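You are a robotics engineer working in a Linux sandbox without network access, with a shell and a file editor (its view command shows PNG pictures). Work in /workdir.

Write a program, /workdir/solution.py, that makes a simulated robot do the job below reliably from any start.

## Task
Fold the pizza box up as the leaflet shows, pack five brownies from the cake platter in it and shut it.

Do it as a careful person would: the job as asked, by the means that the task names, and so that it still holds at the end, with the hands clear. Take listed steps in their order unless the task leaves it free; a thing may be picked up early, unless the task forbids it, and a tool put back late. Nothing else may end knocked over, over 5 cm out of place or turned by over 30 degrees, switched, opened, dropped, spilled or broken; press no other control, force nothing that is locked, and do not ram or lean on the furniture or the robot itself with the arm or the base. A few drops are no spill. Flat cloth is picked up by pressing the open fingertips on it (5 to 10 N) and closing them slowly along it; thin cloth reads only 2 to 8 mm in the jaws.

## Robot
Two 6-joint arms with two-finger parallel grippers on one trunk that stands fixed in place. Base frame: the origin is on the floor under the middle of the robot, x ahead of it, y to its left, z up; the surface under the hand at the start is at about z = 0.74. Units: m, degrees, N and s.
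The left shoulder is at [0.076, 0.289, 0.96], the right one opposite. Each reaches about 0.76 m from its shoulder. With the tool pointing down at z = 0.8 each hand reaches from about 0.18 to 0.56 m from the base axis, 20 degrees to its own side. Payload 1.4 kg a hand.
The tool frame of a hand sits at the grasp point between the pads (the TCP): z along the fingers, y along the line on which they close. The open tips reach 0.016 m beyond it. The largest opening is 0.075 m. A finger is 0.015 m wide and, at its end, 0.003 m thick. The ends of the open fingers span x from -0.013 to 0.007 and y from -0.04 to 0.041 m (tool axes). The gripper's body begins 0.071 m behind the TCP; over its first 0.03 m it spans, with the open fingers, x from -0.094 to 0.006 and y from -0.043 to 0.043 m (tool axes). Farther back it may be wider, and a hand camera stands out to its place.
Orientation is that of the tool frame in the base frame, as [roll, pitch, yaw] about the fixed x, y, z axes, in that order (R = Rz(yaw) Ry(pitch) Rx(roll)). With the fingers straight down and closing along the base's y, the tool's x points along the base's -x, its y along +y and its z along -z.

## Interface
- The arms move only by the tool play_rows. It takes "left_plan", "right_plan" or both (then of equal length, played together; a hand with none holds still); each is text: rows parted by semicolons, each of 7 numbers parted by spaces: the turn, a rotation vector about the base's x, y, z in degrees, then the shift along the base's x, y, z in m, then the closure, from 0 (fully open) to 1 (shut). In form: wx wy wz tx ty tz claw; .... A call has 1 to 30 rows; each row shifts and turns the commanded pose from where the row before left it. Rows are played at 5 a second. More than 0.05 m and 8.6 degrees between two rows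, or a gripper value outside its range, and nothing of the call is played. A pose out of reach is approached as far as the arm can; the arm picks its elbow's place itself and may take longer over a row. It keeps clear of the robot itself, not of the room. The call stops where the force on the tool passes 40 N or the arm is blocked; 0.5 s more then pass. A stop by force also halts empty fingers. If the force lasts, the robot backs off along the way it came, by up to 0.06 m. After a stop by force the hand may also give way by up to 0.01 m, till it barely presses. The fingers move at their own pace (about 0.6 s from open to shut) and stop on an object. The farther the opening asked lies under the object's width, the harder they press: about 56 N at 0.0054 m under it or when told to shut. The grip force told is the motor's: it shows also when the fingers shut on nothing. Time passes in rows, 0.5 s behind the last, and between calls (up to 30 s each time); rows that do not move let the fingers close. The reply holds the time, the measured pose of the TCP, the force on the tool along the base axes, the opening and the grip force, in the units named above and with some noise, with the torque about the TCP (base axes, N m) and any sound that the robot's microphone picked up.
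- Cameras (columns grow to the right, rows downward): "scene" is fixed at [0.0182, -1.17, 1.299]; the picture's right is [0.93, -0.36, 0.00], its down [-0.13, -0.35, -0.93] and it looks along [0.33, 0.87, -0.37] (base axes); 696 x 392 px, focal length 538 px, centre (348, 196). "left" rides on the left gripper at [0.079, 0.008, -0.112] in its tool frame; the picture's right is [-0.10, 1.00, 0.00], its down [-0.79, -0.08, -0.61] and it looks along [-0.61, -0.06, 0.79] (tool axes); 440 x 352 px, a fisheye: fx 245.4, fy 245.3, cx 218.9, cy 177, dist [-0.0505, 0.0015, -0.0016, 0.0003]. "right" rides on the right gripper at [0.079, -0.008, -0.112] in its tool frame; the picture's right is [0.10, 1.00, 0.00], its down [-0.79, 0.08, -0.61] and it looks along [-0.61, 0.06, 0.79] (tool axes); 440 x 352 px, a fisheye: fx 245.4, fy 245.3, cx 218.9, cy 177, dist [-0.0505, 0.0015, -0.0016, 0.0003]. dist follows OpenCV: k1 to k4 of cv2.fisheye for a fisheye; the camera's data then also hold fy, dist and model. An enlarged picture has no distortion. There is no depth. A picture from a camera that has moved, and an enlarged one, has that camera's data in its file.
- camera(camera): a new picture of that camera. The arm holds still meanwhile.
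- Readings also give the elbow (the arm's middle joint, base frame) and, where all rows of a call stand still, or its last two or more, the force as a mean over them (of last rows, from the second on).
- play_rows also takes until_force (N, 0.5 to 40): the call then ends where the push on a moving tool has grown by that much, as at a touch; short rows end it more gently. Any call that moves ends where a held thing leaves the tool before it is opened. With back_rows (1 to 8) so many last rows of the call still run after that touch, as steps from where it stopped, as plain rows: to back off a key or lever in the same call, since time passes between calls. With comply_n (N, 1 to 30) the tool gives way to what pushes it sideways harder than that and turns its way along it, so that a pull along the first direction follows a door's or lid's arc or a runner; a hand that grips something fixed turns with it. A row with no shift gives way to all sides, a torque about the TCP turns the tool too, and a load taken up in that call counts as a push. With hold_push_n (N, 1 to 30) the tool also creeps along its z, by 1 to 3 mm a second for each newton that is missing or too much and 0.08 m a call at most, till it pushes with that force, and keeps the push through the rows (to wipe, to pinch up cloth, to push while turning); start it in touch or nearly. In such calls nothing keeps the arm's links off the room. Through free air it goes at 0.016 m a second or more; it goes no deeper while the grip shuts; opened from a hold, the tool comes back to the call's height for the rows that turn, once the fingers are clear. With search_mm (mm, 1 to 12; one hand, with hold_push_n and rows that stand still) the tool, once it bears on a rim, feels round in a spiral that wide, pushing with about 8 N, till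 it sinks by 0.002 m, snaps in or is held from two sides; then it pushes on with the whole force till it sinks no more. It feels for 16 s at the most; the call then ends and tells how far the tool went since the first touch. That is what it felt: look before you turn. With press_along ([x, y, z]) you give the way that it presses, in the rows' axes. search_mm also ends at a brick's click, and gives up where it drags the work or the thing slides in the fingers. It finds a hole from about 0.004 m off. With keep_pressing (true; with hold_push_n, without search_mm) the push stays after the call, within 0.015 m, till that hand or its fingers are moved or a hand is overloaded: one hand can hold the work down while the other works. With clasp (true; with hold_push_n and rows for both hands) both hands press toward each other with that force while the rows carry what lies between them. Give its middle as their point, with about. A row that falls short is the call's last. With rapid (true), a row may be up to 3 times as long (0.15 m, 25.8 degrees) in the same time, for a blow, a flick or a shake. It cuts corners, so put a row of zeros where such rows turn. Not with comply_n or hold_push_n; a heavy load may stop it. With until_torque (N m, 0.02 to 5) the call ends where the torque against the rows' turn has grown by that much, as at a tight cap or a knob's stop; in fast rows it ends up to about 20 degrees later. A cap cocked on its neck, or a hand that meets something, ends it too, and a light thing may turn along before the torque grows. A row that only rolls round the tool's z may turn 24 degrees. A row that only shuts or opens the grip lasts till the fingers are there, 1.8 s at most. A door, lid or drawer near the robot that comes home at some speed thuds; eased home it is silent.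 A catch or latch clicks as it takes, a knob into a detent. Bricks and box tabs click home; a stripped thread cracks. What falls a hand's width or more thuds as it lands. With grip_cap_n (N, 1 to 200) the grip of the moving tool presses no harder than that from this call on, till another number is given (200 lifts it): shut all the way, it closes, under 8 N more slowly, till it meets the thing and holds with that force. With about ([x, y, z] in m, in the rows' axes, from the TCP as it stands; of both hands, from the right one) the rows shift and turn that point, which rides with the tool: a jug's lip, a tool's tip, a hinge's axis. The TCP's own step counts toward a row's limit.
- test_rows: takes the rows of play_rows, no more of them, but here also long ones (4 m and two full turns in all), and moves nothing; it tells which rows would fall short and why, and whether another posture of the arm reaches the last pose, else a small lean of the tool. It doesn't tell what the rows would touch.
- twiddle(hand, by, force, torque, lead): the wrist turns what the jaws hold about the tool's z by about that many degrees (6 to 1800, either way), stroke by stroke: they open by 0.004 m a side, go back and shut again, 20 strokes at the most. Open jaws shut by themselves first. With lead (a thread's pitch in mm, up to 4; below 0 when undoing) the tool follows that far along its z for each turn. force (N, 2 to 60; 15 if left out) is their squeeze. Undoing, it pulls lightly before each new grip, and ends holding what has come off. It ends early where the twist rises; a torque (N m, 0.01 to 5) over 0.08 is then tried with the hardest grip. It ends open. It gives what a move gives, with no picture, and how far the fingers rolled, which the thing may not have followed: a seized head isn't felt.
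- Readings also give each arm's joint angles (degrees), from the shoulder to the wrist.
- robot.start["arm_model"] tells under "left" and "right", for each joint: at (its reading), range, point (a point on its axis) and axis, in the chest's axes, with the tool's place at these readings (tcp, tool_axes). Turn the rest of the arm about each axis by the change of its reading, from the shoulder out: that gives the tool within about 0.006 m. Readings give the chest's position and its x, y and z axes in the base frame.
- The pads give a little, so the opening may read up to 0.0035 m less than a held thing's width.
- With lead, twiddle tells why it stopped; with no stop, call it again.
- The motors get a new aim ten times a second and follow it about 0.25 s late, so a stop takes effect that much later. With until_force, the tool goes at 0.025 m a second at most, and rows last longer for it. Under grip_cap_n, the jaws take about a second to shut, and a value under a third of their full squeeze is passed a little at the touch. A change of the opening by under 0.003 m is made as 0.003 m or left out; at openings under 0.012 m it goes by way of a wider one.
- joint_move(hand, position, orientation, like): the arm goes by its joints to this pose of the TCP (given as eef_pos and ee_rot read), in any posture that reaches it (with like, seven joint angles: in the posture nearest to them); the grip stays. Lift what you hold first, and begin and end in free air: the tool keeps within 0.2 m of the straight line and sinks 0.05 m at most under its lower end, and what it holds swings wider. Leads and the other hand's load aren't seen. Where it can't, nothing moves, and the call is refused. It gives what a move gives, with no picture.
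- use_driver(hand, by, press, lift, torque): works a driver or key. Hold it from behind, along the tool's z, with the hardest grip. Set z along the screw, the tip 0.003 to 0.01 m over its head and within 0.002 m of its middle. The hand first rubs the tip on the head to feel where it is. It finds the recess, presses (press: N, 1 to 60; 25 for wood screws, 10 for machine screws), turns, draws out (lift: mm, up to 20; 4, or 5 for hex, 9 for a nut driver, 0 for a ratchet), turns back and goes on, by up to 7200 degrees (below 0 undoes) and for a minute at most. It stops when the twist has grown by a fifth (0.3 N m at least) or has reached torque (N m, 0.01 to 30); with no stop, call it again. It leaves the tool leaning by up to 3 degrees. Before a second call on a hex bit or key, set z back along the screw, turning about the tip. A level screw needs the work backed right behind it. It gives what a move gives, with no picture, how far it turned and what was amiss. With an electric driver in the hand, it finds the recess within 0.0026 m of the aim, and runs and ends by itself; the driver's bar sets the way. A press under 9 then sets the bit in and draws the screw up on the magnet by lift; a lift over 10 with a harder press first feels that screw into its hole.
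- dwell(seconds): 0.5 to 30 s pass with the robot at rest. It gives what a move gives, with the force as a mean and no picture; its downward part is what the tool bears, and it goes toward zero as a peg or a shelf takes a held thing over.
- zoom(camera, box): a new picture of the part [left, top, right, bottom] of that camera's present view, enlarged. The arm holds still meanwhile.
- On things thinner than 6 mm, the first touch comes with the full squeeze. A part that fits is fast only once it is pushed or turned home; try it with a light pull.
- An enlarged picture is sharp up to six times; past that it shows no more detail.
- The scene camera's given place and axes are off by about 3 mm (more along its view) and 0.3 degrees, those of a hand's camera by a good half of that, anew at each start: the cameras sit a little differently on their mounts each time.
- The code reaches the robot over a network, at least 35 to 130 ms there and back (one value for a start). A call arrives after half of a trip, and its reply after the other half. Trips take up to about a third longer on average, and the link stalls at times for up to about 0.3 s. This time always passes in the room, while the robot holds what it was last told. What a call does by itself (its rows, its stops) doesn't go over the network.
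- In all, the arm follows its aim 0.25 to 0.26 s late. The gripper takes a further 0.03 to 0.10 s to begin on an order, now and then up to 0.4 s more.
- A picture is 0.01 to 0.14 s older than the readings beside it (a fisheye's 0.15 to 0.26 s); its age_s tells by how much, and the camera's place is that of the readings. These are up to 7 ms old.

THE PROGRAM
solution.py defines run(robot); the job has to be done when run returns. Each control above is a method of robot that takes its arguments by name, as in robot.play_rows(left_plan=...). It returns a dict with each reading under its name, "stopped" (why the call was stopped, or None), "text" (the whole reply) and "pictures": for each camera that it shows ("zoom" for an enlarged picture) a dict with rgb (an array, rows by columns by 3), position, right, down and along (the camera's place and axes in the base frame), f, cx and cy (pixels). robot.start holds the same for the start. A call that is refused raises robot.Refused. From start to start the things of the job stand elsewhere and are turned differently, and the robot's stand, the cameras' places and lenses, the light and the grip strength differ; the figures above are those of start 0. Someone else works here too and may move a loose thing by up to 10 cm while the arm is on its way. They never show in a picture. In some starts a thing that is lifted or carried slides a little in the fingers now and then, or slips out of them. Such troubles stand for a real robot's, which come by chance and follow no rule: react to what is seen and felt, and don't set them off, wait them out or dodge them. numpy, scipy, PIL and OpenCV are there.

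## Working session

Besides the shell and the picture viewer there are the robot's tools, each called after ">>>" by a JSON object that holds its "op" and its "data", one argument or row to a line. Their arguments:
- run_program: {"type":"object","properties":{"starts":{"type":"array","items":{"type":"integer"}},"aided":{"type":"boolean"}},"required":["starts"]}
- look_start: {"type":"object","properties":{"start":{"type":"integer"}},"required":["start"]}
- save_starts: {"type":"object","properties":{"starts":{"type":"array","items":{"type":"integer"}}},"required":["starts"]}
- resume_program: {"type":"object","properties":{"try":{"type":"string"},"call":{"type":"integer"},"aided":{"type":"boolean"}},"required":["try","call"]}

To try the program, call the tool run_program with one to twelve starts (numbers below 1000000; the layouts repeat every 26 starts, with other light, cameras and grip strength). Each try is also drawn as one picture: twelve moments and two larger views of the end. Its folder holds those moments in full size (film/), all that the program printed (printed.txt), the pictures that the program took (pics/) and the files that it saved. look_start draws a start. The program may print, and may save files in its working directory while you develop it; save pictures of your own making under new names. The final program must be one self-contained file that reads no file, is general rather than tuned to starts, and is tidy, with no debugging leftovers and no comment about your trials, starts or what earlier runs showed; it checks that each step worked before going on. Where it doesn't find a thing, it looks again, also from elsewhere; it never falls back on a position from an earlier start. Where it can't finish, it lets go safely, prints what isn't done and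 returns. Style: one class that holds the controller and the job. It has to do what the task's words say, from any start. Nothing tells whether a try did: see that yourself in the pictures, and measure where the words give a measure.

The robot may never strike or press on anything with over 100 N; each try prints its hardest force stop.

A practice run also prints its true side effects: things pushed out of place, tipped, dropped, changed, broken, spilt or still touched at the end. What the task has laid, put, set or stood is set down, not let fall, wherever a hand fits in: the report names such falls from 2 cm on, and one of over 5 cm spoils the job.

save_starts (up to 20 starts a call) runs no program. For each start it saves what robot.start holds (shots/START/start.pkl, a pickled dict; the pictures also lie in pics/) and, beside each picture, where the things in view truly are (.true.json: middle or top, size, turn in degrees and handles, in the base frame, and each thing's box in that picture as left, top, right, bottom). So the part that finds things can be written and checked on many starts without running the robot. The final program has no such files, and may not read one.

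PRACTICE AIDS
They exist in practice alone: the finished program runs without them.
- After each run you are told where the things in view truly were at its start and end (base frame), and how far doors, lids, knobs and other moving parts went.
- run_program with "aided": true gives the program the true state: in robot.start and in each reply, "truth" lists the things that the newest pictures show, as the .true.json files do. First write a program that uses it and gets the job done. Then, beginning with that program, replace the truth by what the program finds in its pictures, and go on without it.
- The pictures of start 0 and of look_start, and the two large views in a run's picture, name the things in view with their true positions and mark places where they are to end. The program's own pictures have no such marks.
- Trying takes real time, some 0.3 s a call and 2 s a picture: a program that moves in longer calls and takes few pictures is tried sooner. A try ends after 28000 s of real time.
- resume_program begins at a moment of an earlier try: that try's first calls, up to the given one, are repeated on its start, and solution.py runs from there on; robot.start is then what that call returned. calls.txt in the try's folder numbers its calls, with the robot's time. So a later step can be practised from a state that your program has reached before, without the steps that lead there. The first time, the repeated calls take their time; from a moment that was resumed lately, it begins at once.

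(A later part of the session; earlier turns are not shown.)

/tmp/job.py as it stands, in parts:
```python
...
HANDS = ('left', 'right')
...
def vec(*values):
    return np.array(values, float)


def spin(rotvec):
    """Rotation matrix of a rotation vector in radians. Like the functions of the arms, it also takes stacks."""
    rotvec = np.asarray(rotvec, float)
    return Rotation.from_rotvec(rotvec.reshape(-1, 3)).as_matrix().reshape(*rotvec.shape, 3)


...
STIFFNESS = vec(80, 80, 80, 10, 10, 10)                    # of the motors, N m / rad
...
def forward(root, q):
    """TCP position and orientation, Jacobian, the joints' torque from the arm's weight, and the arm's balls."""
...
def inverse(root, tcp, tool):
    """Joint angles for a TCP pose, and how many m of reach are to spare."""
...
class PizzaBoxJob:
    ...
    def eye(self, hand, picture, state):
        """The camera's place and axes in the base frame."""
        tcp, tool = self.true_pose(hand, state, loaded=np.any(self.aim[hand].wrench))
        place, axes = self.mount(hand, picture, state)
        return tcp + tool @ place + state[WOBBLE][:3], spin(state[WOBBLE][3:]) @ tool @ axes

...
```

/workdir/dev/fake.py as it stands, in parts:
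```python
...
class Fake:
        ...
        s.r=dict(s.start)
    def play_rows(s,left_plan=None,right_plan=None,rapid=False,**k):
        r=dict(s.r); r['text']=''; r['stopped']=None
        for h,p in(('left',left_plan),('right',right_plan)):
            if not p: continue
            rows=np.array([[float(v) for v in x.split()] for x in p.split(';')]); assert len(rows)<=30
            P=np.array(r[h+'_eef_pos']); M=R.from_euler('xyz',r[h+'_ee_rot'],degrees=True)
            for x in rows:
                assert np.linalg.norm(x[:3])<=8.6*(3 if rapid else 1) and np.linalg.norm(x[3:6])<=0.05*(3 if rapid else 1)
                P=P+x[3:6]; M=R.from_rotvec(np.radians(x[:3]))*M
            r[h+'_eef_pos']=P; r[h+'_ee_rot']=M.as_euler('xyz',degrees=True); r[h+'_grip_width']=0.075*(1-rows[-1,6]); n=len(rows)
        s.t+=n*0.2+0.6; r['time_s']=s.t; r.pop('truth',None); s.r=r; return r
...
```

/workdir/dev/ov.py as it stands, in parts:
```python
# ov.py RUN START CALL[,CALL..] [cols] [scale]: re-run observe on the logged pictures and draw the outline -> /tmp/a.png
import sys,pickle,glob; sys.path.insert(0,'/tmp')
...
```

```bash
cd /workdir; cat > dev/trace.py <<'EOF'
import sys,pickle,glob; sys.path.insert(0,'/tmp')
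from job import *
def load(d):
    T=pickle.load(open('/workdir/runs/%s/trace.pkl'%d,'rb')); r0=T[0][3]
    root={h:vec(0.06,y,0)+r0['chest position'] for h,y in zip(HANDS,(.3,-.3))}
    pose=lambda r,h:(np.array(r[h+'_eef_pos']),Rotation.from_euler('xyz',r[h+'_ee_rot'],degrees=True).as_matrix())
    out={}
    for h in HANDS:
        c=pose(r0,h); L=[]
        for n,name,k,r in T:
            for row in (k.get(h+'_plan') or '').split(';'):
                if row: v=np.array(row.split(),float); c=(c[0]+v[3:6],spin(np.radians(v[:3]))@c[1])
            q=inverse(root[h],*pose(r,h))[0]; qc=inverse(root[h],*c)[0]; J,w=forward(root[h],q)[2:4]
            tau=-J.T@np.r_[r[h+'_contact_force'],r[h+'_ft_torque']]
            L.append(dict(n=n,name=name,q=q,qc=qc,tau=tau,w=w,t=r['time_s'],k=k,r=r))
        out[h]=L
    return out
EOF
cat > /tmp/q.py <<'EOF'
exec(open('/workdir/dev/trace.py').read())
np.set_printoptions(precision=2,suppress=True,linewidth=200,sign='+')
L=load('055_start1')['right']
for a,b in zip(L[:22],L[1:23]):
    print('%2d %s dc'%(b['n'],b['name'][0]),np.degrees(b['qc']-a['qc']).clip(-9.9,9.9),'lag',np.degrees(b['qc']-b['q']),'tau/k',np.degrees(b['tau']/STIFFNESS))
print(L[0]['r']['text'][:0], np.degrees(L[5]['q']), L[5]['r']['right_joint angles'])
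EOF
python3 /tmp/q.py
```

```text
 1 p dc [+1.95 +9.9  -9.9  -9.9  +0.54 -9.9 ] lag [+0.47 +0.25 -0.01 +0.08 +0.17 -0.23] tau/k [+0.15 -0.33 -0.36 -1.39 -0.26 -0.23]
 2 d dc [+0. +0. +0. +0. +0. +0.] lag [+0.47 +0.27 -0.04 +0.09 +0.17 -0.24] tau/k [-0.11 +0.06 -0.12 -1.32 +0.37 -0.31]
 3 p dc [-0.14 +0.08 -0.76 +0.41 +0.06 -0.27] lag [+0.35 +0.28 -0.25 +0.02 +0.23 -0.38] tau/k [+0.06 -0.06 -0.25 -1.62 -0.02 -0.28]
 4 p dc [+0.4  -0.35 -0.02 +0.77 +0.74 +0.36] lag [+0.38 +0.   -0.3  +0.31 +0.4  +0.02] tau/k [-0.18 +0.12 -0.07 -1.09 +0.59 -0.25]
 5 p dc [+0.44 +0.18 +0.67 -0.74 +0.05 -0.06] lag [+0.32 +0.14 +0.46 -0.25 +0.44 -0.16] tau/k [+0.07 +0.35 +0.27 +0.45 -0.4  +0.07]
 6 p dc [+0.02 +0.41 -0.56 +0.51 +0.29 +0.46] lag [+0.36 +0.55 -0.24 +0.07 +0.57 +0.32] tau/k [-0.01 -0.31 -0.48 -2.33 +0.29 -0.43]
 7 p dc [-0.17 -1.36 -2.96 +0.87 +1.32 +2.01] lag [+0.21 -0.71 -0.74 +0.32 +0.27 +0.41] tau/k [+0.25 -0.21 -0.1  +0.29 -0.54 +0.09]
 8 p dc [+2.37 -0.46 +0.54 -2.85 +1.04 +2.51] lag [+0.19 -0.97 +0.31 -0.44 +0.38 +0.31] tau/k [+0.14 +0.2  +0.39 +2.22 -0.54 +0.26]
 9 d dc [+0. +0. +0. +0. +0. +0.] lag [+0.17 -0.96 +0.29 -0.44 +0.37 +0.3 ] tau/k [+0.13 +0.17 +0.32 +1.9  -0.64 +0.72]
10 p dc [-2.62 +1.95 -2.01 -0.75 -1.1  +1.15] lag [-0.44 +1.11 -1.47 +0.39 -0.39 +0.2 ] tau/k [-0.28 -0.19 -0.34 -1.88 +0.78 -0.41]
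11 p dc [-0.36 +0.68 +0.46 -0.21 +1.1  +0.4 ] lag [-0.28 +0.82 -0.44 +0.03 +0.44 +0.24] tau/k [+0.04 -0.24 -0.24 -0.91 +0.2  -0.03]
12 p dc [-0.34 -0.19 +0.21 +0.16 -0.3  -0.1 ] lag [-0.45 +0.64 -0.23 +0.18 +0.15 +0.22] tau/k [+0.06 +0.   +0.01 +0.06 -0.02 -0.16]
13 p dc [-0.04 -0.11 -0.31 -0.24 -0.17 -0.15] lag [-0.27 +0.54 -0.3  +0.05 -0.03 +0.09] tau/k [-0.04 -0.31 -0.61 -3.51 +0.32 -0.52]
14 p dc [+1.25 +0.57 -0.   -1.27 -0.03 -0.86] lag [+0.49 +0.55 +0.07 -0.78 -0.06 -0.37] tau/k [-0.12 -0.17 -0.34 -2.   +0.46 -0.26]
15 p dc [+0.74 -0.16 -0.33 +0.56 -0.6  +0.37] lag [+0.36 +0.41 -0.22 -0.27 -0.29 -0.  ] tau/k [-0.04 +0.05 -0.   -0.42 +0.09 -0.2 ]
16 d dc [+0. +0. +0. +0. +0. +0.] lag [+0.35 +0.4  -0.2  -0.28 -0.3  -0.02] tau/k [-0.01 -0.33 -0.38 -1.56 +0.36 -0.19]
17 p dc [+0.27 -9.9  +9.9  -9.9  -2.4  +9.9 ] lag [-0.12 -1.18 +0.96 -0.64 -0.3  +0.48] tau/k [-0.04 +0.08 +0.18 +0.6  -0.1  +0.19]
18 d dc [+0. +0. +0. +0. +0. +0.] lag [-0.12 -1.16 +0.92 -0.63 -0.3  +0.49] tau/k [-0.08 -0.   +0.12 +0.86 +0.29 -0.12]
19 p dc [+0.58 +0.06 -0.57 -0.31 +1.32 -0.9 ] lag [+0.29 -0.78 +0.29 -0.57 +0.31 -0.29] tau/k [+0.08 -0.02 -0.03 -0.07 -0.47 +0.24]
20 p dc [-0.39 -0.01 +0.38 -0.17 +0.2  -0.05] lag [-0.01 -0.71 +0.46 -0.3  +0.44 -0.25] tau/k [+0.08 +0.15 +0.11 -0.24 -0.14 -0.03]
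21 p dc [+0.32 +0.92 +0.39 -0.41 +0.78 -1.42] lag [+0.07 +0.15 +0.68 -0.53 +0.47 -0.42] tau/k [+0.   +0.2  +0.16 -0.24 +0.12 +0.07]
22 p dc [+0.23 +0.08 +0.29 +0.19 +0.08 -0.17] lag [+0.2  +0.17 +0.4  -0.24 +0.39 -0.39] tau/k [-0.   -0.03 +0.09 +0.79 +0.33 -0.21]
 [+29.15 +43.54 +75.63 +60.71  +0.41 -61.05] [29.1, 43.5, 0.0, 75.6, 60.7, 90.4, -61.1]
```

```bash
cd /workdir; cat > /tmp/q.py <<'EOF'
exec(open('/workdir/dev/trace.py').read())
import matplotlib; matplotlib.use('Agg'); import matplotlib.pyplot as P
f,A=P.subplots(2,3,figsize=(15,8))
for i,(d,h) in enumerate(product(('055_start1','055_start13','056_start20'),HANDS)):
    L=load(d)[h]
    for a,b in zip(L,L[1:]):
        if b['name']!='play_rows': continue
        n=b['k']['left_plan'].count(';'); dq=np.degrees(b['q']-a['q']); lag=np.degrees(b['qc']-b['q'])
        for k in range(6):
            A.flat[k].plot(np.clip(dq[k],-3,3),lag[k],'x' if b['k'].get('rapid') else '.' if n==1 else 'o',ms=4,color='C%d'%i); A.flat[k].grid(True)
P.tight_layout(); P.savefig('/tmp/a.png',dpi=70)
EOF
python3 /tmp/q.py
```

```text
Traceback (most recent call last):
  File "/tmp/q.py", line 2, in <module>
    import matplotlib; matplotlib.use('Agg'); import matplotlib.pyplot as P
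    ^^^^^^^^^^^^^^^^^
ModuleNotFoundError: No module named 'matplotlib'
```

View /tmp/a.png

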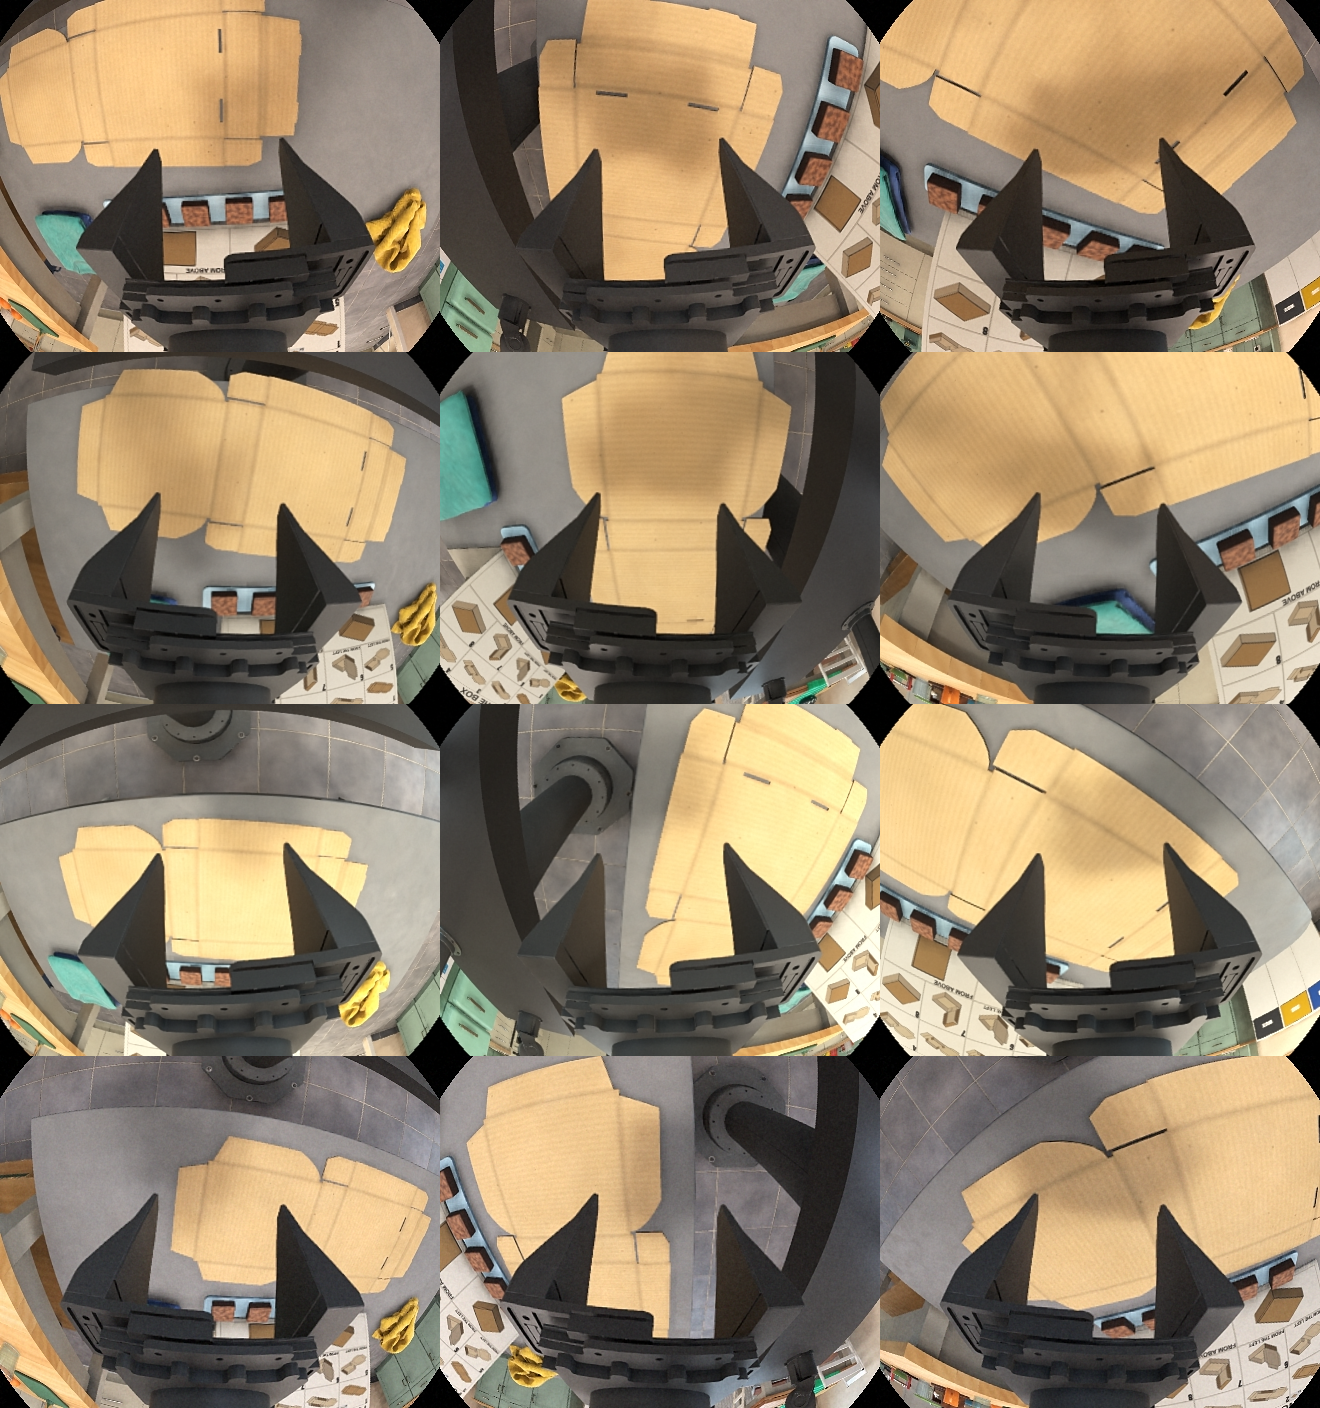

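```bash
cd /workdir; cat > /tmp/q.py <<'EOF'
exec(open('/workdir/dev/trace.py').read())
np.set_printoptions(precision=2,suppress=True,linewidth=200,sign='+')
D=[]
for i,(d,h) in enumerate(product(('055_start1','055_start13','056_start20'),HANDS)):
    L=load(d)[h]
    for a,b in zip(L,L[1:]):
        if b['name']!='play_rows': continue
        D.append((i,0 if b['k'].get('rapid') else b['k']['left_plan'].count(';'),np.degrees(b['q']-a['q']),np.degrees(b['qc']-b['q']),b['w'],np.degrees(b['qc']-a['qc']),np.degrees(a['qc']-a['q'])))
I,N,DQ,LAG,W,DC,L0=map(np.array,zip(*D))
for k in range(6):
    m=(np.abs(DQ[:,k])>0.12)&(N>0); s=np.sign(DQ[:,k])
    A=np.c_[s,s*np.abs(W[:,k]),W[:,k],np.eye(6)[I]]
    x=np.linalg.lstsq(A[m],LAG[m,k],rcond=None)[0]; r=LAG[:,k]-A@x
    print('J%d n%d'%(k+1,m.sum()),x,'rms %.2f'%r[m].std(),'W %.1f..%.1f'%(W[:,k].min(),W[:,k].max()))
    print('    short-by per arm',vec(*[(r*s)[m&(I==i)].mean() for i in range(6)]),'| rapid,1,3 rows',vec(*[(r*s)[(np.abs(DQ[:,k])>0.12)&(N==n)].mean() for n in (0,1,3)]),vec(*[(r*s)[(np.abs(DQ[:,k])>0.12)&(N==n)].std() for n in (0,1,3)]),'| size',vec(*[(r*s)[m&(np.abs(DQ[:,k])>a)&(np.abs(DQ[:,k])<=b)].mean() for a,b in ((0,.3),(.3,.6),(.6,1.2),(1.2,5))]))
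    st=(np.abs(DQ[:,k])<=0.12); print('    stuck n%d max lag'%st.sum(),np.sort(LAG[st,k])[[0,1,2,-3,-2,-1]])
EOF
python3 /tmp/q.py
```

```text
J1 n195 [+0.03 +0.   -0.   +0.05 +0.02 -0.02 -0.01 -4.81 +3.54] rms 0.94 W 0.0..0.0
    short-by per arm [+0.21 +0.21 +0.16 +0.15 -0.39 -0.31] | rapid,1,3 rows [-0.32 -0.06 +0.1 ] [+1.29 +1.04 +0.72] | size [+0.06 +0.01 -0.1  -0.  ]
    stuck n93 max lag [-6.59 -6.57 -6.41 +4.99 +5.2  +5.25]
J2 n136 [+0.1  +0.07 -0.08 +0.5  +0.47 +0.71 +0.52 -1.07 -0.53] rms 0.69 W 6.0..12.2
    short-by per arm [-0.03 -0.03 -0.04 -0.06 -0.03 +0.15] | rapid,1,3 rows [+0.31 -0.13 +0.21] [+0.7  +0.66 +0.68] | size [-0.07 -0.   +0.05 +0.04]
    stuck n152 max lag [-3.37 -3.12 -3.04 +1.   +1.01 +1.11]
J3 n187 [+0.59 -0.   +0.23 -1.26 -1.19 -1.22 -1.06 -2.87 -6.42] rms 1.54 W 3.1..6.4
    short-by per arm [-0.22 -0.2  -0.26 -0.26 -0.38 +1.16] | rapid,1,3 rows [-0.31 +0.01 -0.01] [+1.71 +1.64 +1.38] | size [-0.22 -0.17 +0.31 +0.05]
    stuck n101 max lag [-8.67 -8.21 -7.8  +0.76 +0.97 +1.48]
J4 n190 [+0.45 +0.02 +0.19 +0.03 -0.09 -0.04 +0.09 +2.46 +6.1 ] rms 1.58 W -0.6..1.1
    short-by per arm [-0.22 -0.14 -0.17 -0.14 +0.24 +0.42] | rapid,1,3 rows [-0.26 +0.23 -0.42] [+1.8  +1.63 +1.39] | size [-0.1  +0.03 -0.11 +0.17]
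    stuck n98 max lag [ -1.24  -0.77  -0.63  +9.87  +9.88 +10.49]
J5 n177 [+0.64 -2.32 +1.86 -0.11 +0.07 +0.02 +0.1  -2.05 +4.64] rms 0.89 W -0.2..0.2
    short-by per arm [-0.14 -0.11 -0.21 -0.05 +0.02 +0.48] | rapid,1,3 rows [+0.25 -0.01 +0.02] [+0.97 +0.94 +0.8 ] | size [-0.05 -0.09 +0.22 -0.06]
    stuck n111 max lag [-4.19 -4.09 -3.74 +6.42 +6.46 +6.68]
J6 n184 [ +0.06 +15.37 +11.23  +0.06  -0.12  -0.02  +0.29  -1.31  -0.58] rms 0.59 W -0.0..0.0
    short-by per arm [+0.15 +0.08 +0.12 +0.05 -0.37 -0.05] | rapid,1,3 rows [+0.46 -0.08 +0.12] [+0.51 +0.58 +0.58] | size [+0.01 +0.06 -0.02 -0.06]
    stuck n104 max lag [-3.74 -3.46 -3.28 +0.57 +0.61 +0.62]
```

```bash
cd /workdir; ls; ls src dev; wc -l src/*.py; cat dev/mk.sh; cat src/a_head.py
```

```text
dev
pics
runs
shots
solution.py
src
start0
dev:
arm_arm.pkl
cal1.pkl
cal1.py
cal2.py
cal20.pkl
cal3.py
ev.py
exp0.py
fake.py
flap.py
kin0.py
ko.py
ko2.py
ko3.py
leaflet.png
lg.sh
lib0.py
lib1.py
lib2.py
mk.sh
mont.py
old
ov.py
pinch0.py
show.py
snap.py
stitch.py
strokes.py
top.png
trace.py
vis0.py
wrap.py

src:
a_head.py
b_see.py
c_move.py
d_job.py
e_two.py
f_wall.py
g_lid.py
h_pack.py
i_shut.py
z_run.py
  343 src/a_head.py
  245 src/b_see.py
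  195 src/c_move.py
  206 src/d_job.py
  165 src/e_two.py
  114 src/f_wall.py
  210 src/g_lid.py
  167 src/h_pack.py
   91 src/i_shut.py
    4 src/z_run.py
 1740 total
#!/bin/bash
cd /workdir; cat src/[a-y]_*.py dev/wrap.py $1 > solution.py; cp solution.py /tmp/job.py; python3 -m py_compile solution.py && rm -rf __pycache__
"""Fold a pizza box from its flat blank, pack five brownies in it and shut it.

Frames: "base" is the robot's frame. The "box" frame sits on the table under the middle of the box's floor,
with X across the box (away from the robot), Y toward its front wall and Z up. Lengths are in m, forces in N,
angles in degrees except in the arm's joints and in the estimator's state, which are in radians.
"""
import re
from collections import namedtuple
from functools import partial
from itertools import product

import cv2
import numpy as np
from scipy.ndimage import center_of_mass, map_coordinates
from scipy.spatial.transform import Rotation

HANDS = ('left', 'right')
OTHER = {'left': 'right', 'right': 'left'}
SIDE = {'left': 1, 'right': -1}
X, Y, Z = np.eye(3)
TABLE = 0.74
CARD = 0.003
OPEN = 0.075
TIP = np.array([-0.001, 0, 0.016])      # between the fingers' ends, in the tool frame
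NONE = np.zeros(3)


# ---------------------------------------------------------------- rotations

def vec(*values):
    return np.array(values, float)


def spin(rotvec):
    """Rotation matrix of a rotation vector in radians. Like the functions of the arms, it also takes stacks."""
    rotvec = np.asarray(rotvec, float)
    return Rotation.from_rotvec(rotvec.reshape(-1, 3)).as_matrix().reshape(*rotvec.shape, 3)


def turn(axis, degrees):
    return spin(np.radians(degrees)[..., None] * axis)


def apply(matrix, vector):
    return (matrix @ vector[..., None])[..., 0]


def undo(matrix):
    return np.swapaxes(matrix, -1, -2)


def rotvec_of(matrix):
    return Rotation.from_matrix(matrix).as_rotvec()


def cos(degrees):
    return np.cos(np.radians(degrees))


def sin(degrees):
    return np.sin(np.radians(degrees))


def attitude(yaw=0, pitch=0, roll=0):
    """Tool pointing down. At yaw 0 it closes along Y, with its camera toward -X; pitch swings the tips to +X."""
    return turn(Z, yaw) @ turn(Y, -pitch) @ turn(X, roll) @ np.diag([-1.0, 1.0, -1.0])


# ---------------------------------------------------------------- the arms

UPPER_ARM, FOREARM, WRIST, ELBOW_BEND = 0.264, 0.25224, 0.074, np.radians(13.76)
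WRIST_TO_TCP = vec(0.044, 0, 0.1663)
JOINT_RANGE = np.radians([[-148, 148], [-88, 118], [2, 175], [-88, 88], [-88, 88], [-118, 118]])
STIFFNESS = vec(80, 80, 80, 10, 10, 10)                    # of the motors, N m / rad
BORNE = np.triu(np.ones((6, 6))) * vec(0, 1.5, 1.0, 0.45, 0.4, 0.8)      # the links' masses that each joint bears
FLEX = 0.07                                                # of the links, as a share of the motors' give
MOST_STRAIN = 0.084                                        # a command farther from the tool counts as a blocked arm
FRICTION_LAG = np.radians([0.2, 0.6, 0.5, 0.3, 0.4, 0.35])
# The robot keeps the commanded hand (these points of it, in the tool frame) away from a ledge of its trunk.
HULL = np.array([[x, side * y, z] for side in (-1, 1) for x, y, z in (
    (0.004, 0.04, 0.012), (0.004, 0.05, -0.03), (-0.035, 0.054, -0.029), (-0.093, 0.06, -0.063), (0.004, 0.061, -0.058),
    (-0.092, 0.023, -0.095), (0.004, 0.035, -0.104), (0.042, 0.003, -0.135), (0.097, 0.002, -0.124), (-0.052, 0.036, -0.203))])
LEDGE = vec(0, 0, 0.8295), vec(0.144, 1, 0.0255)           # its middle and half size
COLUMN = vec(0, 0, -0.03), vec(0.05, 0.06, 0.09)           # the same for the foot of each arm, from its root
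POLE = vec(-0.055, 0)                                      # an upright between the arms
LEDGE_GAP = 0.024
CORNERS = np.array([corner for corner in product((-1, 0, 1), repeat=3) if corner.count(0) < 2])
# Each arm is kept out of boxes round the other hand (middles and half sizes in its tool frame), and out of balls
# along the other arm (mixtures of its elbow, its two wrist joints and the end of the wrist's motor).
BULK = (np.array([[-0.035, 0, -0.03], [-0.048, 0, -0.092], [0.067, 0, -0.13]]),
        np.array([[0.042, 0.012, 0.045], [0.058, 0.07, 0.012], [0.034, 0.005, 0.023]]))
BALLS = np.array([[0.67, 0.33, 0, 0], [0.44, 0.56, 0, 0], [0.2, 0.8, 0, 0], [0, 1, 0, 0], [0, 0.1, 0.9, 0], [0, 0.1, -0.1, 1]])
BALL = 0.036


def outside(points, middle, half):
    """How far points are from a box."""
    x, y, z = (np.abs(points[..., k] - middle[..., k]) - half[..., k] for k in range(3))
    return np.sqrt(sum(np.maximum(part, 0) ** 2 for part in (x, y, z))) + np.minimum(np.maximum(np.maximum(x, y), z), 0)


def finger_faces(width):
    """The wedge that holds both fingers, in the tool frame: outward normals and their distances."""
    normals = np.array([[0, 0, 1], [1, 0, 0], [-1, 0, 0.6], [0, 1, 0.2], [0, -1, 0.2], [0, 0, -1]])
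    lengths = np.linalg.norm(normals, axis=1)
    return normals / lengths[:, None], vec(0.016, 0.007, 0.0196, width / 2 + 0.0062, width / 2 + 0.0062, 0.071) / lengths


def forward(root, q):
    """TCP position and orientation, Jacobian, the joints' torque from the arm's weight, and the arm's balls."""
    q = np.moveaxis(q, -1, 0)[..., None]
    swing = spin(q[0] * Z)
    outward, across, up = swing[..., 0], swing[..., 1], swing[..., 2]
    shoulder = root + 0.02 * outward
    elbow = shoulder + UPPER_ARM * (np.sin(q[1]) * outward + np.cos(q[1]) * Z)
    slope = q[1] + q[2] - ELBOW_BEND
    wrist = elbow + FOREARM * (np.sin(slope) * outward + np.cos(slope) * Z)
    link = swing @ spin((q[1] + q[2] + q[3]) * Y)
    centre = wrist + WRIST * link[..., 2]
    tool = link @ spin(q[4] * X) @ spin(q[5] * Z)
    tcp = centre + tool @ WRIST_TO_TCP
    points = np.stack([shoulder - 0.02 * outward, shoulder, elbow, wrist, centre, centre], -2)
    axes = np.stack([up, across, across, across, link[..., 0], tool[..., 2]], -2)
    jacobian = undo(np.concatenate([np.cross(axes, tcp[..., None, :] - points), axes], -1))
    middles = np.stack([shoulder, (shoulder + elbow) / 2, (elbow + wrist) / 2, centre, centre, (centre + tcp) / 2], -2)
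    moments = BORNE @ middles - BORNE.sum(1)[:, None] * points
    balls = BALLS @ np.stack([elbow, wrist, centre, centre - 0.068 * link[..., 0]], -2)
    return tcp, tool, jacobian, (np.cross(moments, -9.8 * Z) * axes).sum(-1), balls


def inverse(root, tcp, tool):
    """Joint angles for a TCP pose, and how many m of reach are to spare."""
    x, y, z = np.moveaxis(tcp - tool @ WRIST_TO_TCP - root, -1, 0)
    swing = np.arctan2(y, x)
    local = spin(-swing[..., None] * Z) @ tool
    pitch = np.arctan2(local[..., 0, 2], local[..., 2, 2]) % (2 * np.pi)
    out, up = np.hypot(x, y) - 0.02 - WRIST * np.sin(pitch), z - WRIST * np.cos(pitch)
    bend = np.arccos(np.clip((out ** 2 + up ** 2 - UPPER_ARM ** 2 - FOREARM ** 2) / (2 * UPPER_ARM * FOREARM), -1, 1))
    shoulder = np.arctan2(out, up) - np.arctan2(FOREARM * np.sin(bend), UPPER_ARM + FOREARM * np.cos(bend))
    elbow = bend + ELBOW_BEND
    q = np.stack([swing, shoulder, elbow, pitch - shoulder - elbow, -np.arcsin(np.clip(local[..., 1, 2], -1, 1)),
                  np.arctan2(local[..., 1, 0], local[..., 1, 1])], -1)
    return q, UPPER_ARM + FOREARM - np.hypot(out, up)


# ---------------------------------------------------------------- the blank

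Panel = namedtuple('Panel', 'parent hinge outward outline')


def make_panels():
    """The blank's panels as it lies flat, parents before their children."""
    def both(*half):
        return list(half) + [(-x, y) for x, y in half[::-1]]

    panels = {
        'floor': (None, (0, 0), (0, 1), both((0.0964, 0.1015), (0.0964, -0.1015))),
        'front wall': ('floor', (0, 0.1015), (0, 1), both((0.098, 0.1525), (0.098, 0.1015))),
        'wall top': ('front wall', (0, 0.1525), (0, 1), both((0.094, 0.1593), (0.094, 0.1525))),
        'inner wall': ('wall top', (0, 0.1593), (0, 1), both(
            (0.035, 0.2075), (0.037, 0.2105), (0.07, 0.2105), (0.072, 0.2075), (0.094, 0.2075), (0.094, 0.1593))),
        'back wall': ('floor', (0, -0.1015), (0, -1), both((0.097, -0.1015), (0.097, -0.1525))),
        'lid': ('back wall', (0, -0.1525), (0, -1), both((0.0935, -0.1525), (0.0935, -0.3457))),
        'flap': ('lid', (0, -0.3457), (0, -1), both((0.088, -0.3457), (0.076, -0.3887))),
    }
    for side, k in (('far', 1), ('near', -1)):
        for name, parent, hinge, outward, outline in (
                ('side', 'floor', (0.0964, 0), (1, 0),
                 [(0.0964, 0.099), (0.148, 0.099), (0.148, -0.099), (0.0964, -0.099)]),
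                ('front ear', side + ' side', (0.123, 0.098), (0, 1),
                 [(0.0995, 0.098), (0.0995, 0.1597), (0.136, 0.1597), (0.146, 0.14), (0.146, 0.098)]),
                ('back ear', side + ' side', (0.123, -0.098), (0, -1),
                 [(0.0995, -0.098), (0.0995, -0.157), (0.136, -0.157), (0.146, -0.137), (0.146, -0.098)]),
                ('wing', 'lid', (0.092, -0.265), (1, 0),
                 [(0.092, -0.159), (0.101, -0.1605), (0.109, -0.1655), (0.118, -0.1745), (0.1275, -0.1885),
                  (0.1355, -0.205), (0.1355, -0.322), (0.092, -0.34)])):
            panels[side + ' ' + name] = (parent, (k * hinge[0], hinge[1]), (k * outward[0], outward[1]),
                                         [(k * x, y) for x, y in outline])
    return {name: Panel(parent, vec(*hinge, 0), vec(*outward, 0), np.c_[outline, np.zeros(len(outline))])
            for name, (parent, hinge, outward, outline) in panels.items()}


def make_rim(spacing=0.005):
    """Points along all the panels' edges: panel number, place, direction along and out of the edge."""
    rim = []
    for number, panel in enumerate(PANELS.values()):
        corners = panel.outline
        sense = np.sign(np.cross(corners, np.roll(corners, -1, 0)).sum())
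        for a, b in zip(corners, np.roll(corners, -1, 0)):
            length = np.linalg.norm(b - a)
            count, along = int(length / spacing), (b - a) / length
            rim += [(number, a + (b - a) * (i + 0.5) / count, along, sense * np.cross(along, Z)) for i in range(count)]
    return [np.array(column) for column in zip(*rim)]


def make_stencils():
    """Each panel's shape on a grid of 1 mm, with the flat blank's origin at (400, 400)."""
    stencils = np.zeros((len(PANELS), 800, 800), np.uint8)
    for stencil, panel in zip(stencils, PANELS.values()):
        cv2.fillPoly(stencil, [np.round(panel.outline[:, :2] * 1000 + 400).astype(np.int32)], 1)
    return stencils.astype(bool)


def hangs_on(name, hinge):
    return name is not None and (name == hinge or hangs_on(PANELS[name].parent, hinge))


PANELS = make_panels()
NAMES = list(PANELS)
HINGES = NAMES[1:]
SIDES = ('far side', 'near side')
EARS = ('far back ear', 'near back ear', 'far front ear', 'near front ear')
MOVED_BY = np.array([[hangs_on(name, hinge) for hinge in HINGES] for name in NAMES])
RIM_PANEL, RIM_POINT, RIM_ALONG, RIM_OUT = make_rim()
STENCILS = make_stencils()


def fold_blank(angles):
    """Rotation and shift that take each panel from the flat blank into the box frame, for hinge angles in rad."""
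    turns, shifts = [np.eye(3)], [CARD / 2 * Z]
    for name, angle in zip(HINGES, angles):
        panel = PANELS[name]
        parent = NAMES.index(panel.parent)
        local = spin(angle * np.cross(panel.outward, Z))
        turns.append(turns[parent] @ local)
        shifts.append(shifts[parent] + turns[parent] @ (panel.hinge - local @ panel.hinge))
    return np.array(turns), np.array(shifts)


def cast(shape, origin, rays):
    """How far along each ray the first panel is met, in units of the ray's length; inf where there is none."""
    nearest = np.full(len(rays), np.inf)
    for stencil, rotation, shift in zip(STENCILS, *shape):
        start, way = (origin - shift) @ rotation, rays @ rotation
        reach = -start[2] / np.where(np.abs(way[:, 2]) < 1e-9, 1e-9, way[:, 2])
        cell = np.clip((start[:2] + reach[:, None] * way[:, :2]) * 1000 + 400.5, 0, 799).astype(int)
        nearest = np.where(stencil[cell[:, 1], cell[:, 0]] & (reach > 0), np.minimum(nearest, reach), nearest)
    return nearest


def outline_from(shape, eye):
    """The edge points that are seen from eye: panel number, place, direction along the edge, and whether the
    surroundings rather than more card lie behind them."""
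    turns, shifts = shape[0][RIM_PANEL], shape[1][RIM_PANEL]
    point, along, out = (np.einsum('nij,nj->ni', turns, v) for v in (RIM_POINT, RIM_ALONG, RIM_OUT))
    point, normal = point + shifts, turns[:, :, 2]
    aside = np.cross(along, point - eye)
    aside *= (np.where((aside * out).sum(1) < 0, -1, 1) / np.linalg.norm(aside, axis=1))[:, None]
    distance = np.linalg.norm(point - eye, axis=1)
    margin = (0.001 + distance * 0.012)[:, None] * aside
    outside, inside = (cast(shape, eye, point + k * margin - eye) for k in (1, -1))
    gap = 0.012 / distance
    seen = (outside > 1 + gap) & (inside > 1 - gap) & np.isfinite(inside)
    point = point + CARD / 2 * np.sign((aside * normal).sum(1))[:, None] * normal
    return RIM_PANEL[seen], point[seen], aside[seen], along[seen], np.isinf(outside[seen])


# ---------------------------------------------------------------- pictures

def project(picture, points):
    """Pixels of points that are given in the axes of a fisheye camera."""
    radius = np.hypot(points[..., 0], points[..., 1]) + 1e-12
    angle = np.arctan2(radius, points[..., 2])
    scale = angle * np.polyval([*picture['dist'][::-1], 1], angle ** 2) / radius
    return np.stack([picture['f'] * points[..., 0] * scale + picture['cx'],
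                     picture['fy'] * points[..., 1] * scale + picture['cy']], -1)


def sample(image, pixels):
    return map_coordinates(image, [pixels[..., 1], pixels[..., 0]], order=1, cval=0)


def colour_planes(rgb):
    """Red minus blue, the same as a share of both, and brightness."""
    smooth = cv2.GaussianBlur(rgb.astype(np.float32), (0, 0), 0.7)
    red, blue = smooth[..., 0], smooth[..., 2]
    return red - blue, (red - blue) / (red + blue + 8), smooth.max(2)


def find_edges(planes, pixels, normals, reach):
    """Look along each normal for the step from card to its surroundings: offset, found, and open to view."""
    steps = np.arange(-reach - 3, reach + 3.01, 0.5)
    lines = pixels[:, None] + steps[:, None] * normals[:, None]
    tint, warmth, light = (sample(plane, lines) for plane in planes)
    drop = tint[:, 4:-8] - tint[:, 8:-4]
    valid = (warmth[:, :-12] > 0.14) & (warmth[:, 12:] < 0.12) & (light[:, 12:] > DARK)
    best = (drop * valid * (1 - 0.3 * np.abs(steps[6:-6]) / reach)).argmax(1)
    rows, inner = np.arange(len(best)), np.clip(best, 1, drop.shape[1] - 2)
    before, peak, after = (drop[rows, inner + k] for k in (-1, 0, 1))
    offset = steps[inner + 6] + 0.5 * np.clip(0.5 * (before - after) / np.minimum(before - 2 * peak + after, -1e-3), -1, 1)
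    middle = len(steps) // 2
    clear = (light[:, middle + 6] > DARK) & ((light[:, middle - 6] > DARK) | (warmth[:, middle - 6] > 0.14))
    return offset, valid[rows, inner] & (peak > 10) & (best == inner), clear


def find_fingertip(planes, pixel):
    """Apex of the dark finger that ends near pixel, or None unless it stands out against card all round."""
    left, top = np.round(pixel).astype(int) - 14
    _, warmth, light = (cv2.resize(plane[top:top + 28, left:left + 28], None, fx=4, fy=4) for plane in planes)
    ground, finger = np.median(light[:16]), np.percentile(light[-16:], 10)
    dark = light < (ground + finger) / 2
    if ground < finger + 60 or dark[:16].any() or np.mean(warmth[~dark] > 0.14) < 0.93:
        return None
    labels = cv2.connectedComponents(dark.astype(np.uint8))[1]
    rows, columns = np.nonzero(labels == np.bincount(labels[dark]).argmax())
    return vec(left + (columns[rows < rows.min() + 4].mean() + 0.5) / 4 - 0.5, top + rows.min() / 4 - 0.5)


def find_cake(rgb):
    """Where a picture shows a brownie's top, which is redder than card."""
    red, green, blue = np.moveaxis(cv2.GaussianBlur(rgb.astype(np.float32), (0, 0), 1), -1, 0)
    return ((red - blue > 0.14 * (red + blue)) & (green - blue < 0.44 * (red - blue)) & (red > 70)).astype(np.float32)


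def find_squares(mask, side):
    """Squares of this side in a mask: row, column, turn in degrees, and how well each stands out (1 at the best)."""
    half = side
    inside = np.abs(np.indices((2 * half + 1,) * 2) - half).max(0) / (side / 2)
    template = (np.clip((1 - inside) * side / 2 + 0.5, 0, 1) * 2 - (inside < 1.3)).astype(np.float32) / side ** 2
    yaws = np.arange(-42, 46, 3)
    scores = np.array([cv2.filter2D(mask, -1, cv2.warpAffine(template, cv2.getRotationMatrix2D((half, half), float(yaw), 1),
                                                             template.shape)) for yaw in yaws])
    best, found = scores.max(0), []
    while best.max() > 0.45:
        row, column = np.unravel_index(best.argmax(), best.shape)
        peak = np.maximum(best - best.max() + 0.04, 0) * (np.abs(np.indices(best.shape).T - (row, column)).max(-1).T < side / 3)
        found.append((*center_of_mass(peak), yaws[scores[:, row, column].argmax()], best.max()))
        cv2.circle(best, (int(column), int(row)), int(0.85 * side), 0, -1)
    return np.reshape(found, (-1, 4))


DARK = 75
BROWNIE = vec(0.048, 0.048, 0.02)
PLATTER = 0.007                     # how high the brownies lie on it

# The estimator's state. Per arm: joint offsets, sag per N m, shift of its root, shift and turn of its camera.
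ARM = {'left': slice(0, 21), 'right': slice(21, 42)}
ARM_SPREAD = np.r_[np.radians([2, 2, 2, 4, 3, 3]), 0, 0.002, 0.002, 0.008, 0.008, 0.004, [0.006] * 3, [0.002] * 3, [0.004] * 3]
BOX = slice(42, 45)                 # x, y and yaw of the box frame
FOLDS = slice(45, 59)               # the hinges' angles
WOBBLE = slice(59, 65)              # what the arm's model misses in a single picture
TILT = 65                           # how far the box is tipped on its front edge
WOBBLE_SPREAD = np.r_[[0.001] * 3, [0.004] * 3]
```

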